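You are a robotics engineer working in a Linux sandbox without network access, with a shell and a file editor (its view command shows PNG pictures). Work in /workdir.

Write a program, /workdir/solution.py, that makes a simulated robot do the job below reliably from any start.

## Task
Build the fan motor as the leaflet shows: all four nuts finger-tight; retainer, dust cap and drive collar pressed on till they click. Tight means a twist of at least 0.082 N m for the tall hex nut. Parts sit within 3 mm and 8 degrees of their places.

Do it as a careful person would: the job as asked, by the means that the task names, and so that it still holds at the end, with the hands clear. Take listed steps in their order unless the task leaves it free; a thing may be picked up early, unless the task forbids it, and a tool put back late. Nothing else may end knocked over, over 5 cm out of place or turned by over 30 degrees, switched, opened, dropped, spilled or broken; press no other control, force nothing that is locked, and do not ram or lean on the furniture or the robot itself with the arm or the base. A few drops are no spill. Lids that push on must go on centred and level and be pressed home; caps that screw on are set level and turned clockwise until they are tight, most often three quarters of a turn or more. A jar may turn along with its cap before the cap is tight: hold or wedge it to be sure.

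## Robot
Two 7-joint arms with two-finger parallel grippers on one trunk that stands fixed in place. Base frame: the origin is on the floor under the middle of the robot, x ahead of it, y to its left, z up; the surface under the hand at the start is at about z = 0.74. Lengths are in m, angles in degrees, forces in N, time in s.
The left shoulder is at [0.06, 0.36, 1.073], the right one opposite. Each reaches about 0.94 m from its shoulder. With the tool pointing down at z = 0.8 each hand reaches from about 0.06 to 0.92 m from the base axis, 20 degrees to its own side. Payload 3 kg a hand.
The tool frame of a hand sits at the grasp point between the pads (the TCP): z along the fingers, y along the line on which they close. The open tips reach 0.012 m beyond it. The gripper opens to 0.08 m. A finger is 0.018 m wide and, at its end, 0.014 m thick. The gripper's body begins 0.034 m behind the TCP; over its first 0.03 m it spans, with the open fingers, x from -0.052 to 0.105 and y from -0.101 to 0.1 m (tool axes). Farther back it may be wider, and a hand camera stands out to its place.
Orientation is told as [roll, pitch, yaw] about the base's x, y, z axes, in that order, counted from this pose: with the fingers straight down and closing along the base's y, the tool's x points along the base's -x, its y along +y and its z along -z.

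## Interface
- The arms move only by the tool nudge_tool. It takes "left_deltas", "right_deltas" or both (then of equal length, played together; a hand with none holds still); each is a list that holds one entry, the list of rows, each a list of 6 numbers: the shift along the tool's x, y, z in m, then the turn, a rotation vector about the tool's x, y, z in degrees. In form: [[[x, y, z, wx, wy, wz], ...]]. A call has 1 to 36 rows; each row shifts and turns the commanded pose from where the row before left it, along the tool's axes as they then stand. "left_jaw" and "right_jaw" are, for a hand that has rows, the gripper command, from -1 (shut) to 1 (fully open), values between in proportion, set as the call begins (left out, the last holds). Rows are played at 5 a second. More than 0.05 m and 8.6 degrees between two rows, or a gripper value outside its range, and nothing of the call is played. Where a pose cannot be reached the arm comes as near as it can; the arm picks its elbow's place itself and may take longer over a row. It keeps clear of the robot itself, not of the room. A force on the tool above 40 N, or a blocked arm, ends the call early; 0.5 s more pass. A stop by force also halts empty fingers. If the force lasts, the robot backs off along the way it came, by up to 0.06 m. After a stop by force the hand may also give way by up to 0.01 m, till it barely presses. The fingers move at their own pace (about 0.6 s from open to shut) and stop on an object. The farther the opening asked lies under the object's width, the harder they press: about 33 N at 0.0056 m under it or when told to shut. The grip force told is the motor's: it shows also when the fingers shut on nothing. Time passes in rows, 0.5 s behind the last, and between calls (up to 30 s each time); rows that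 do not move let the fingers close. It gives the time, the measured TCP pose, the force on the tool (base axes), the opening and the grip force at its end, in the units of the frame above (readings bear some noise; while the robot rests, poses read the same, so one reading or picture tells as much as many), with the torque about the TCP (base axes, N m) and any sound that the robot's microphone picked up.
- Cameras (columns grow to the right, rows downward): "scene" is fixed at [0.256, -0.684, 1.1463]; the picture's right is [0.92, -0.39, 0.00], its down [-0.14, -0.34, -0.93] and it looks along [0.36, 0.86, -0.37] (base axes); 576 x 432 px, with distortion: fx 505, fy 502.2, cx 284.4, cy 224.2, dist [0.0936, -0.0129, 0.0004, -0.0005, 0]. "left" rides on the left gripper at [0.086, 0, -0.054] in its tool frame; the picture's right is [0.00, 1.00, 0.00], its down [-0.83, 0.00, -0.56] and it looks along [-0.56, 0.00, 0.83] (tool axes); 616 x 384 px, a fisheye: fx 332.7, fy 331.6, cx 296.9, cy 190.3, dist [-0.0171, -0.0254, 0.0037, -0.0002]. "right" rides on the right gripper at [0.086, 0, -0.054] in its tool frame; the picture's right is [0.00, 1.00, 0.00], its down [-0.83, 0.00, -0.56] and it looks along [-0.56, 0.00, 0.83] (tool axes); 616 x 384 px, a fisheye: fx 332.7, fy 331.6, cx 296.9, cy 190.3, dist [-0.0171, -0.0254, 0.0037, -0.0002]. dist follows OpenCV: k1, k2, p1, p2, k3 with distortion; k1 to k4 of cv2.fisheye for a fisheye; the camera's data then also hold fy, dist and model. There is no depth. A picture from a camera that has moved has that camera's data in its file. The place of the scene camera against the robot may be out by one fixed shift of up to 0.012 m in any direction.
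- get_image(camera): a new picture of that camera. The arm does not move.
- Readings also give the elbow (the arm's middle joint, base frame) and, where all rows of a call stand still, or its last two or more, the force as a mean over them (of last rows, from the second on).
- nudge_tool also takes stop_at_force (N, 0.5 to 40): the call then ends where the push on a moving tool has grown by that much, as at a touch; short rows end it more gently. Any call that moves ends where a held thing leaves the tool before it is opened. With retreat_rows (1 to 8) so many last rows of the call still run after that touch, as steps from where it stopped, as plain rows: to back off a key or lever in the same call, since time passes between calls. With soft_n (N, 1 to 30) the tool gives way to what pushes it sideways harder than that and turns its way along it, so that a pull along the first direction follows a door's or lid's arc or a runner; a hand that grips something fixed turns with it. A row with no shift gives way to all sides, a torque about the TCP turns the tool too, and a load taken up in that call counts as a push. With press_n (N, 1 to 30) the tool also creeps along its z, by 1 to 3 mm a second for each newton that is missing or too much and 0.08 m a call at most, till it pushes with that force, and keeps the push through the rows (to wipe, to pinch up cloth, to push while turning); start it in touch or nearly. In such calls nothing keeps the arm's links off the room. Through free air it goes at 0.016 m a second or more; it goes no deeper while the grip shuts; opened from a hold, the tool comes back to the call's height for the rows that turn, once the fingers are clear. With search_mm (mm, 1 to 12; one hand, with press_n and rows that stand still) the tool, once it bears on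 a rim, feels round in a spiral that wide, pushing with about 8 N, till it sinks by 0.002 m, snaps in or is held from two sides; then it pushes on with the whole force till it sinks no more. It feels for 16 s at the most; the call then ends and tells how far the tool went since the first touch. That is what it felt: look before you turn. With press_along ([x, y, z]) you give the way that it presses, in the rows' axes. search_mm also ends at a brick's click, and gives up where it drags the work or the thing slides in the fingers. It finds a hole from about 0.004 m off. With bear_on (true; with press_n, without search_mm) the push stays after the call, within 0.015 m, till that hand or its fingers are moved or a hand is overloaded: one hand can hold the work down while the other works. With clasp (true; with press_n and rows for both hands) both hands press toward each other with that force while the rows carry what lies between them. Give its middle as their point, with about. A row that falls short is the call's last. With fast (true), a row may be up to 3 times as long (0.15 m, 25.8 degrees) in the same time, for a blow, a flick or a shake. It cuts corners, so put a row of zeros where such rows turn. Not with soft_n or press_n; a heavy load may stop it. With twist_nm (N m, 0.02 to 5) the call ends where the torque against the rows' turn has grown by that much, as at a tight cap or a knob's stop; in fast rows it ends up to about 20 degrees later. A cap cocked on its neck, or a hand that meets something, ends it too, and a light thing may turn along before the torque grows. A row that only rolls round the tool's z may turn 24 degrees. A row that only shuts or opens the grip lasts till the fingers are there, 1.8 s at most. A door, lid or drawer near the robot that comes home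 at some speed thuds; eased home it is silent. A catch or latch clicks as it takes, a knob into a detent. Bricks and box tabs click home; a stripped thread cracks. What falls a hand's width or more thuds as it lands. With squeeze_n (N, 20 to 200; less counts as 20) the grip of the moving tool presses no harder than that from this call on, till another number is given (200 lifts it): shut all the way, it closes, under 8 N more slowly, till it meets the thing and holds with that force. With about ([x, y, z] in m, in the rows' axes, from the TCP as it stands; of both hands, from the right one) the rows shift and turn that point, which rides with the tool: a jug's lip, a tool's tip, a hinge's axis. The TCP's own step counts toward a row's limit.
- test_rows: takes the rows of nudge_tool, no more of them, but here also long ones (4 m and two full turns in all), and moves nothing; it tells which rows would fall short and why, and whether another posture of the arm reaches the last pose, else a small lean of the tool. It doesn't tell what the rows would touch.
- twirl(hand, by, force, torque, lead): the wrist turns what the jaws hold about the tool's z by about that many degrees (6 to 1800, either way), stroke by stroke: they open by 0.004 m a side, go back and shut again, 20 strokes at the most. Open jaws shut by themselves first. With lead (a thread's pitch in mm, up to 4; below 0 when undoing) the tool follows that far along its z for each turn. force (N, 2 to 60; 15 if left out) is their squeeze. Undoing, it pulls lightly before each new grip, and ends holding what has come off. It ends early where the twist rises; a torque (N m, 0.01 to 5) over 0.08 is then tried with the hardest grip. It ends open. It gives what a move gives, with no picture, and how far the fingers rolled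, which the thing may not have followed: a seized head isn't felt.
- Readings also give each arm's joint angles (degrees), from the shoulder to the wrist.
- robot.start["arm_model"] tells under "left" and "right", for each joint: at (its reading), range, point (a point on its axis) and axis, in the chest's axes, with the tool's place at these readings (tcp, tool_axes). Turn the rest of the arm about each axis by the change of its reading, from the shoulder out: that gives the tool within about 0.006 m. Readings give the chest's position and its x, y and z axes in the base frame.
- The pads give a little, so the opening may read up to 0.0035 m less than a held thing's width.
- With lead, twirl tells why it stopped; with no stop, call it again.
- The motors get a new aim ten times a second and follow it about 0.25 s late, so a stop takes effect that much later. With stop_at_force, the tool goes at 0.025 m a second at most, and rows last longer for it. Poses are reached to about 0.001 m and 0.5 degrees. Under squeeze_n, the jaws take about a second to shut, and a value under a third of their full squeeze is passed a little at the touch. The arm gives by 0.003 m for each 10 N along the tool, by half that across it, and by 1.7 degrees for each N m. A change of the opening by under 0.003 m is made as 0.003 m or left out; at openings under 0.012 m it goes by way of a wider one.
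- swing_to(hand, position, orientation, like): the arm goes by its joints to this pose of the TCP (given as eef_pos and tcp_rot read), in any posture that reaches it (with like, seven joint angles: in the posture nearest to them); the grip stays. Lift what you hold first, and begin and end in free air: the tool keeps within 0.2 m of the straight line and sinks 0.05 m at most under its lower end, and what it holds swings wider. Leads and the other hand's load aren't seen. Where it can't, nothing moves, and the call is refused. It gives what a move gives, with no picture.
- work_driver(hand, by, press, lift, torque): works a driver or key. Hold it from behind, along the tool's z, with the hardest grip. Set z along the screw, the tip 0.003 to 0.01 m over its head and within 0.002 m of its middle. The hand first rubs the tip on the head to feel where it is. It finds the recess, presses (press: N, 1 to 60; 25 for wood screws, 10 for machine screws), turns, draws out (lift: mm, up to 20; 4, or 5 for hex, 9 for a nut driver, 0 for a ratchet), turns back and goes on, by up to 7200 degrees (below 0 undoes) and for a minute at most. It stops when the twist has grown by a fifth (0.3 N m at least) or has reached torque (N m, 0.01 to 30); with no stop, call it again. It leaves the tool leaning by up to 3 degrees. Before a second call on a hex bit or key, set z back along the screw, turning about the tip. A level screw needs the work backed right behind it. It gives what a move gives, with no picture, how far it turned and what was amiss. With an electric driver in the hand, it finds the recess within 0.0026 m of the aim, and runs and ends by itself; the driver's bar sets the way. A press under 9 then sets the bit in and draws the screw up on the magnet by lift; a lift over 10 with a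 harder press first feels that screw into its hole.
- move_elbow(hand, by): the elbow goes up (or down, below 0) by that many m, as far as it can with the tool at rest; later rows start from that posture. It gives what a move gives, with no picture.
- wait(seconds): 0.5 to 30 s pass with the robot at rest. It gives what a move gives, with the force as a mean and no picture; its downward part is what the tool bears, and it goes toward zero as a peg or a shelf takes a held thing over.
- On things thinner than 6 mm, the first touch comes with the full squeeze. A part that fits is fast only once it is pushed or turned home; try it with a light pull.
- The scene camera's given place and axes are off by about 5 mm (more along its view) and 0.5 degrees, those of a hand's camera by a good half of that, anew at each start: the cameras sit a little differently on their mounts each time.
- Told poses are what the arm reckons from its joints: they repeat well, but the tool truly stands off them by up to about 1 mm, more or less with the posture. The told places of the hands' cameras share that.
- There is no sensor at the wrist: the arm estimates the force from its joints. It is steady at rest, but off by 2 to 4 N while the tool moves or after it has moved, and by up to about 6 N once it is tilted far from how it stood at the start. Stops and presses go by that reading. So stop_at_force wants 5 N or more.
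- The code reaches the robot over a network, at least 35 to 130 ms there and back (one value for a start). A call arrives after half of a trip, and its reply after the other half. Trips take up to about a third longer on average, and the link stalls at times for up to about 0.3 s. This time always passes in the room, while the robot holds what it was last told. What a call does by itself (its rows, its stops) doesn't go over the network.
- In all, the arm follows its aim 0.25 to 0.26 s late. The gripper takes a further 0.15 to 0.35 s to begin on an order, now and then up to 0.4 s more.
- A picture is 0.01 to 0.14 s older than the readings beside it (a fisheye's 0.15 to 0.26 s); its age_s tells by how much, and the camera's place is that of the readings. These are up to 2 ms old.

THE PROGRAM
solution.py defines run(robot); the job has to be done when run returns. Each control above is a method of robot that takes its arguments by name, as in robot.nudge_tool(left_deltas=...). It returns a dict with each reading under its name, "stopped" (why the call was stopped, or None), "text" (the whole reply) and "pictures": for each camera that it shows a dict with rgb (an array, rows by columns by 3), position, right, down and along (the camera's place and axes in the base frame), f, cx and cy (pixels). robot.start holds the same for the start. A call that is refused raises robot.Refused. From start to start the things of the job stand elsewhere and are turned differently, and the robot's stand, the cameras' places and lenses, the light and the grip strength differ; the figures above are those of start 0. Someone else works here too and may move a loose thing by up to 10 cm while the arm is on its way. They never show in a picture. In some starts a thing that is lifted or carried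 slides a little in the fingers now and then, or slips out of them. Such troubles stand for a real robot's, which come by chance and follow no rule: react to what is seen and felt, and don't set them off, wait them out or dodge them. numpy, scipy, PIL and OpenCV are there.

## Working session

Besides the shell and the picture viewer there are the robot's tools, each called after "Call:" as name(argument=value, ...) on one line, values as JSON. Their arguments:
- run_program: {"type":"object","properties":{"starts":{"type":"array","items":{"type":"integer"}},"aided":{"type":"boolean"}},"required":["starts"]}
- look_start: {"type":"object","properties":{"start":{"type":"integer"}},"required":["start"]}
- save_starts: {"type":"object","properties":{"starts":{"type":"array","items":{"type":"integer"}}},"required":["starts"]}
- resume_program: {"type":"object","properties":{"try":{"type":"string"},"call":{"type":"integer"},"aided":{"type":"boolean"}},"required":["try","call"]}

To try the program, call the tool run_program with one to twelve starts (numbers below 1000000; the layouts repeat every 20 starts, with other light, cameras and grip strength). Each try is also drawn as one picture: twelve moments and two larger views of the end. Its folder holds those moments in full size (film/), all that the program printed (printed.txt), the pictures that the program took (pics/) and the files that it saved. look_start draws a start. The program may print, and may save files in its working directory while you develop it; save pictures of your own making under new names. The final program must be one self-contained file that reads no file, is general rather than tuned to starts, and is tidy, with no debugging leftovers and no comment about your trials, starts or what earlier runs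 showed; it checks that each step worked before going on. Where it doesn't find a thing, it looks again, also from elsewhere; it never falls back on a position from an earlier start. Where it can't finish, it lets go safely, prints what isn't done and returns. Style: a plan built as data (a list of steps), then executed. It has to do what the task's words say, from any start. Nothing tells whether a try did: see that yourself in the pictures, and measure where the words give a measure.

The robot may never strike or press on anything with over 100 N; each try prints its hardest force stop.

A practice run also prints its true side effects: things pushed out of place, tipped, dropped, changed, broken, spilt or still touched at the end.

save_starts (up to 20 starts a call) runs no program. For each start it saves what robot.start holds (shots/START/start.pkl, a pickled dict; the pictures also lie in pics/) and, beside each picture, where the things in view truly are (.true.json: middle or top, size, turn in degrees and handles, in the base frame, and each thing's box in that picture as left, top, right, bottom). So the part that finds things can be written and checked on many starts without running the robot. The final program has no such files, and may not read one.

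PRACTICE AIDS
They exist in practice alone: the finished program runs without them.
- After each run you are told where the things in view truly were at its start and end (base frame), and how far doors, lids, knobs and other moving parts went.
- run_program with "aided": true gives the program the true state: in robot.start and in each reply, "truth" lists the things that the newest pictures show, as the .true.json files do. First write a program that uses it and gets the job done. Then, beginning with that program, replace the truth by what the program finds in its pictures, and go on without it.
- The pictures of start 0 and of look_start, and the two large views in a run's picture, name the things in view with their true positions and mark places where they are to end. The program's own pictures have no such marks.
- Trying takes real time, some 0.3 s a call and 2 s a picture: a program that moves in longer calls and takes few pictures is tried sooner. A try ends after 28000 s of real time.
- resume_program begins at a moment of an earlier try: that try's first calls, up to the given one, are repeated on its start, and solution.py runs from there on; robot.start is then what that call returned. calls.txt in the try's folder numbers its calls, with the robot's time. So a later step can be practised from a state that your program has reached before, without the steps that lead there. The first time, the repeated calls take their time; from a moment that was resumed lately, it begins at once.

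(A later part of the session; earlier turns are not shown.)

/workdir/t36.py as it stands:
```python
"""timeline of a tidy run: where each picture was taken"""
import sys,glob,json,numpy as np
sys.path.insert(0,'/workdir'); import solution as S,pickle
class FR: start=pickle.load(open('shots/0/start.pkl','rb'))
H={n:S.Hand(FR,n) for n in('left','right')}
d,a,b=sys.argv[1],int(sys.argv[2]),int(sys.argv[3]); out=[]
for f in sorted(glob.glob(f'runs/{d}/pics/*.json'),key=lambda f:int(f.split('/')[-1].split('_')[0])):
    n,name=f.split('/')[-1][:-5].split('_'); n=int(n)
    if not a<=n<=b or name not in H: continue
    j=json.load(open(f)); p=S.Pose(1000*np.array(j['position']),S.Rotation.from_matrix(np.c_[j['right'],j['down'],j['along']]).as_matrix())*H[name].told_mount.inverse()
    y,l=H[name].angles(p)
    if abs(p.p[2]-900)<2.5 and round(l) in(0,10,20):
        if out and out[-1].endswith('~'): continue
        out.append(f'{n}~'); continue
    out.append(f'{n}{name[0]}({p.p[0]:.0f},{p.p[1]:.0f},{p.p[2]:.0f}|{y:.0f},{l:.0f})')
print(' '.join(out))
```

View /workdir/x.png

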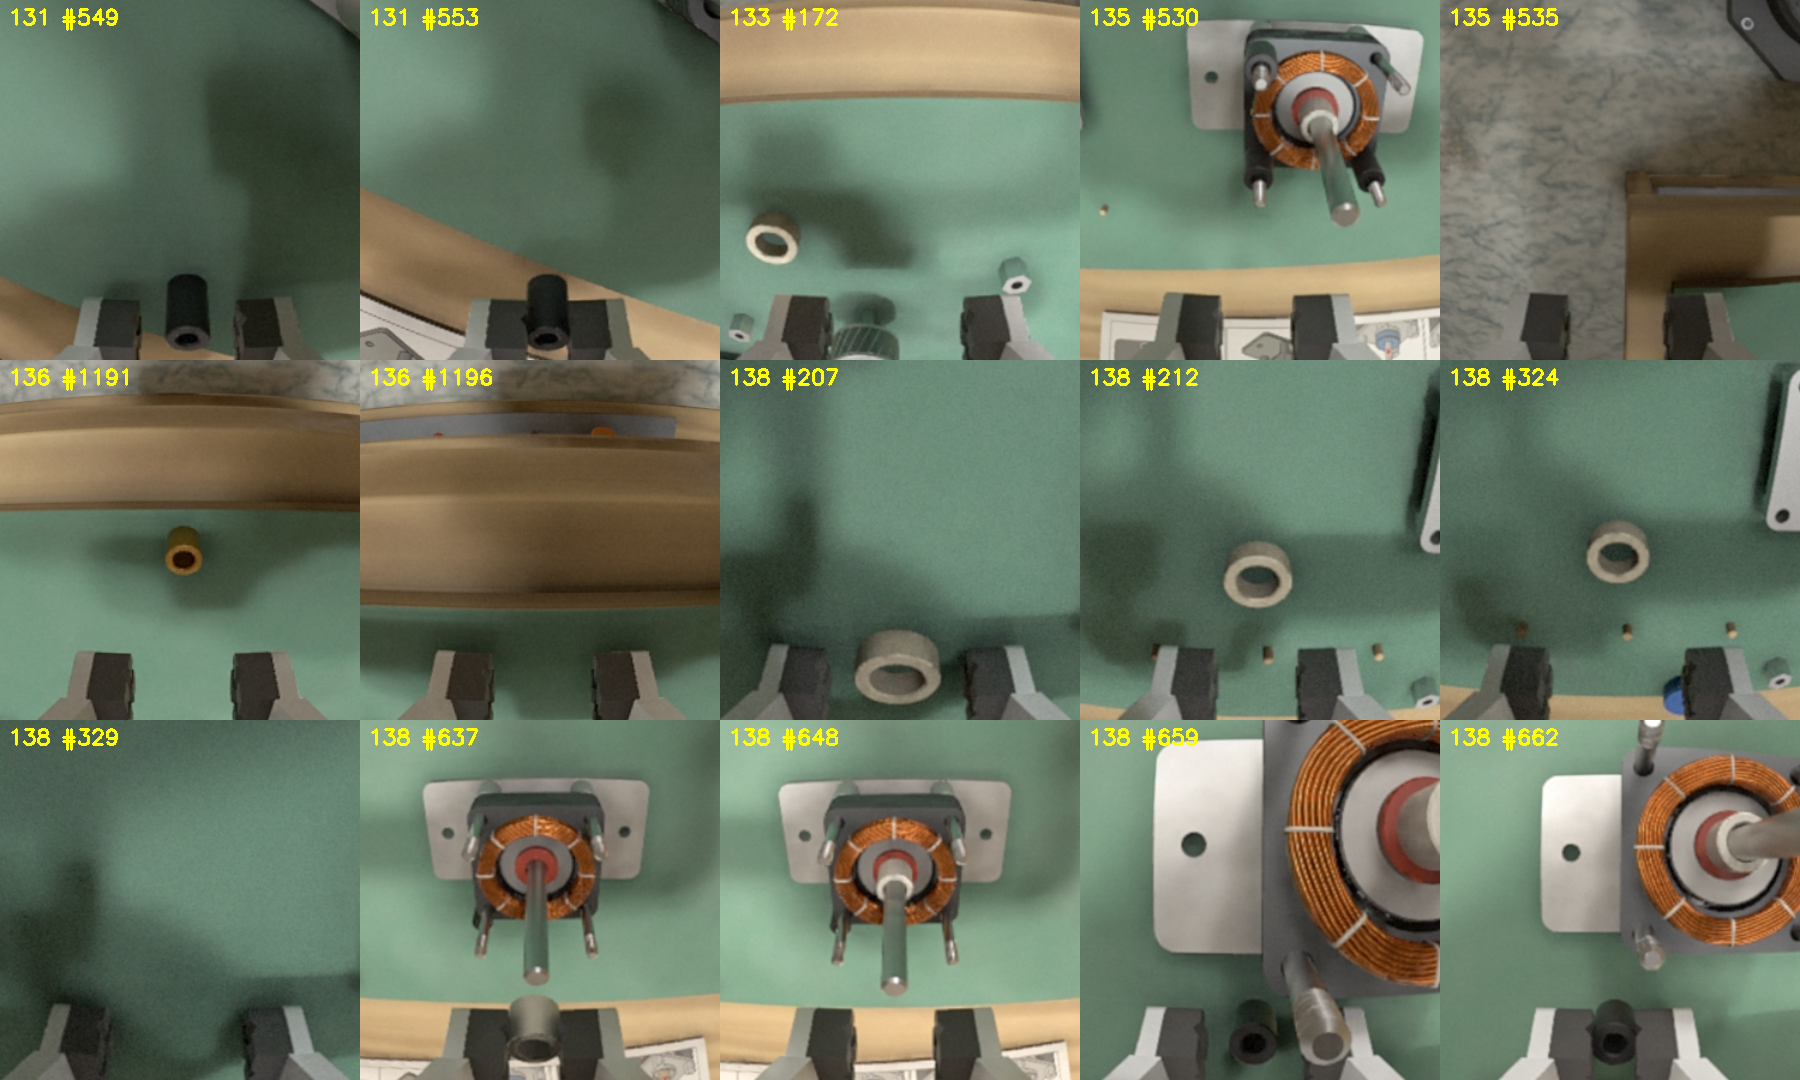

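```bash
cd /workdir && sed -n 552,560p runs/043_start131/calls.txt; echo; sed -n 661,673p runs/043_start138/calls.txt; python t36.py 043_start131 676 800; python t36.py 043_start138 787 860; cat > t52.py <<'E'
import glob,cv2,numpy as np
rows=[('131',[559,621,671]),('138',[672,756,762])]
ims=[]
for s,ns in rows:
    for n in ns:
        im=cv2.imread(glob.glob(f'runs/043_start{s}/pics/{n:03d}_*.png')[0])
        im=(255*(im/255.)**.75).astype(np.uint8); cv2.putText(im,f'{s} #{n}',(8,24),0,.7,(0,255,255),2); ims.append(im)
cv2.imwrite('x.png',np.vstack([np.hstack(ims[k:k+3]) for k in range(0,6,3)]))
E
python t52.py; grep -niE '#.*(trial|start [0-9]|earlier run|debug|todo)' solution.py; grep -n 'print(' solution.py; python -c "import solution; print(len(solution.PLAN),'steps')"
```

```text
552 896.0 s nudge_tool
553 896.1 s get_image
554 897.3 s nudge_tool
555 898.4 s nudge_tool
556 898.5 s get_image
557 900.1 s nudge_tool
558 901.2 s nudge_tool
559 902.4 s nudge_tool
560 902.5 s get_image

661 1084.7 s get_image
662 1086.1 s nudge_tool
663 1087.3 s nudge_tool
664 1087.3 s get_image
665 1088.8 s nudge_tool
666 1089.9 s nudge_tool
667 1090.0 s get_image
668 1110.2 s test_rows
669 1112.8 s nudge_tool
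670 1114.0 s nudge_tool
671 1116.5 s nudge_tool
672 1116.6 s get_image
673 1116.7 s test_rows
676r(524,-71,813|32,0) 681r(524,-70,813|102,0) 690l(415,51,806|-111,-0) 695l(416,51,806|-41,0) 700l(416,52,806|29,-0) 706l(544,10,815|-105,-0) 711l(545,10,814|-36,-0) 716l(545,10,814|34,0) 721l(707,136,823|20,15) 727l(707,134,769|20,15) 730l(707,135,808|20,15) 744l(702,271,824|10,-0) 749l(701,271,769|10,-0) 752l(700,272,808|10,-0) 756l(661,129,892|0,-0) 759l(661,129,848|-0,-0) 769l(662,128,885|-0,-0) 774l(509,-15,824|0,0) 780l(508,-15,769|0,0) 785l(509,-16,808|-0,0) 789l(615,175,891|-0,-0) 793l(615,175,847|0,-0)
787r(317,-134,807|111,-0) 792r(637,70,817|-2,-5) 797r(636,70,762|-1,-5) 800r(636,70,802|-1,-5) 817r(584,-46,819|226,-25) 822r(584,-46,764|224,-25) 825r(583,-45,804|224,-25) 839r(559,-70,819|0,-25) 843r(558,-69,764|-1,-25) 846r(557,-69,804|-1,-25) 860r(582,-90,824|-0,-0)
1658:                print(f"The {step.name} sits home, but no click was heard.")
1680:        print("The motor is built.")
1683:        print(f"Stopped: {trouble}. Not done: {', '.join(step.name for step in PLAN[done:])}.")
20 steps
```

View /workdir/x.png

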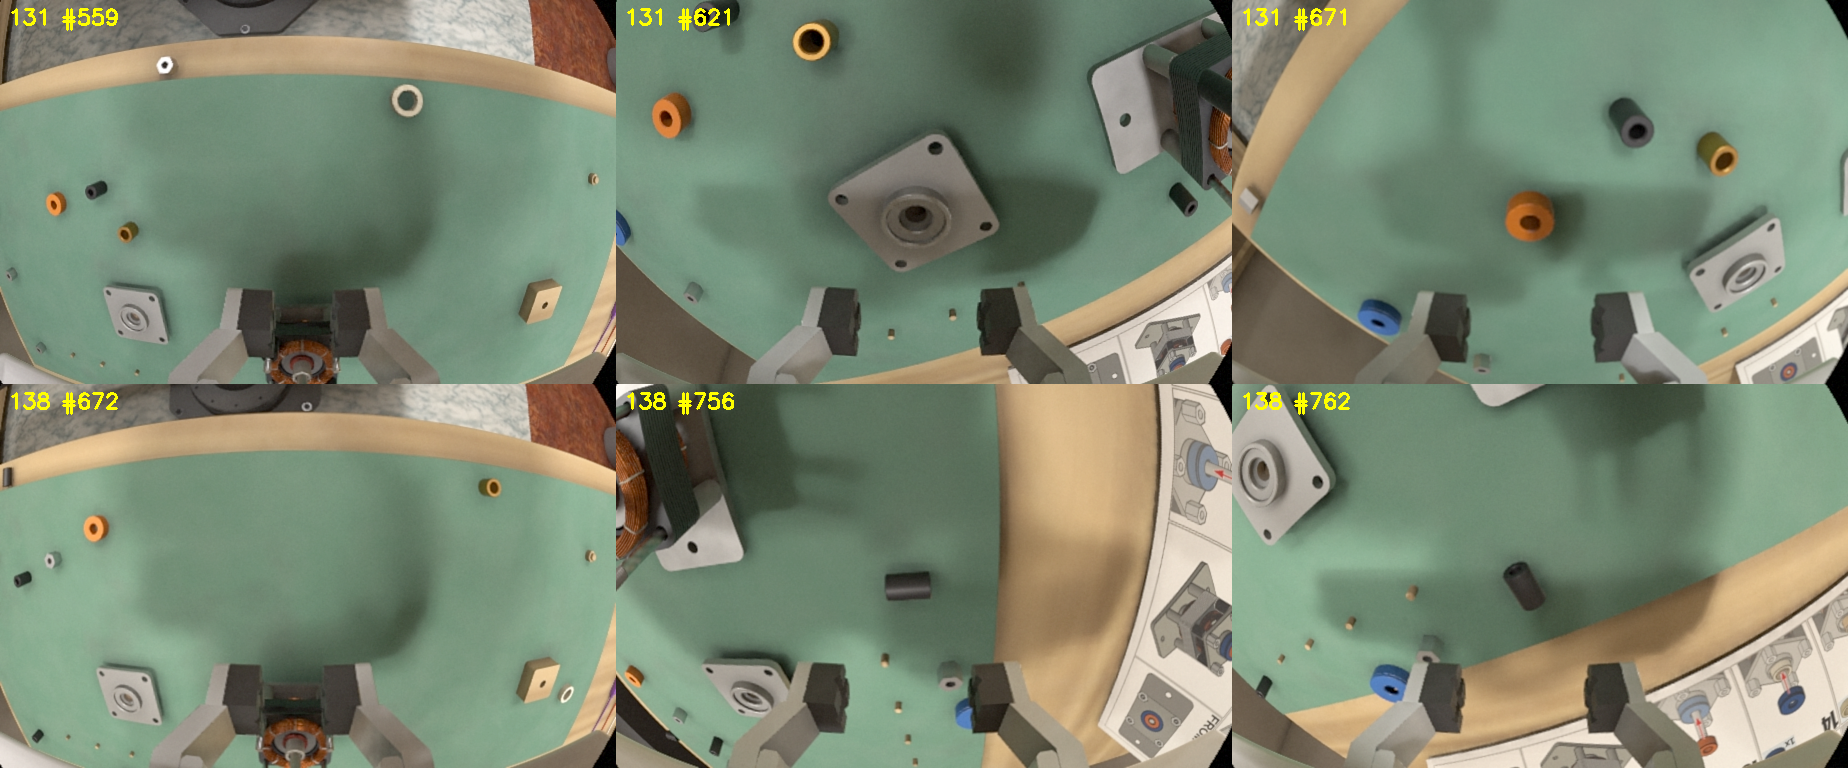

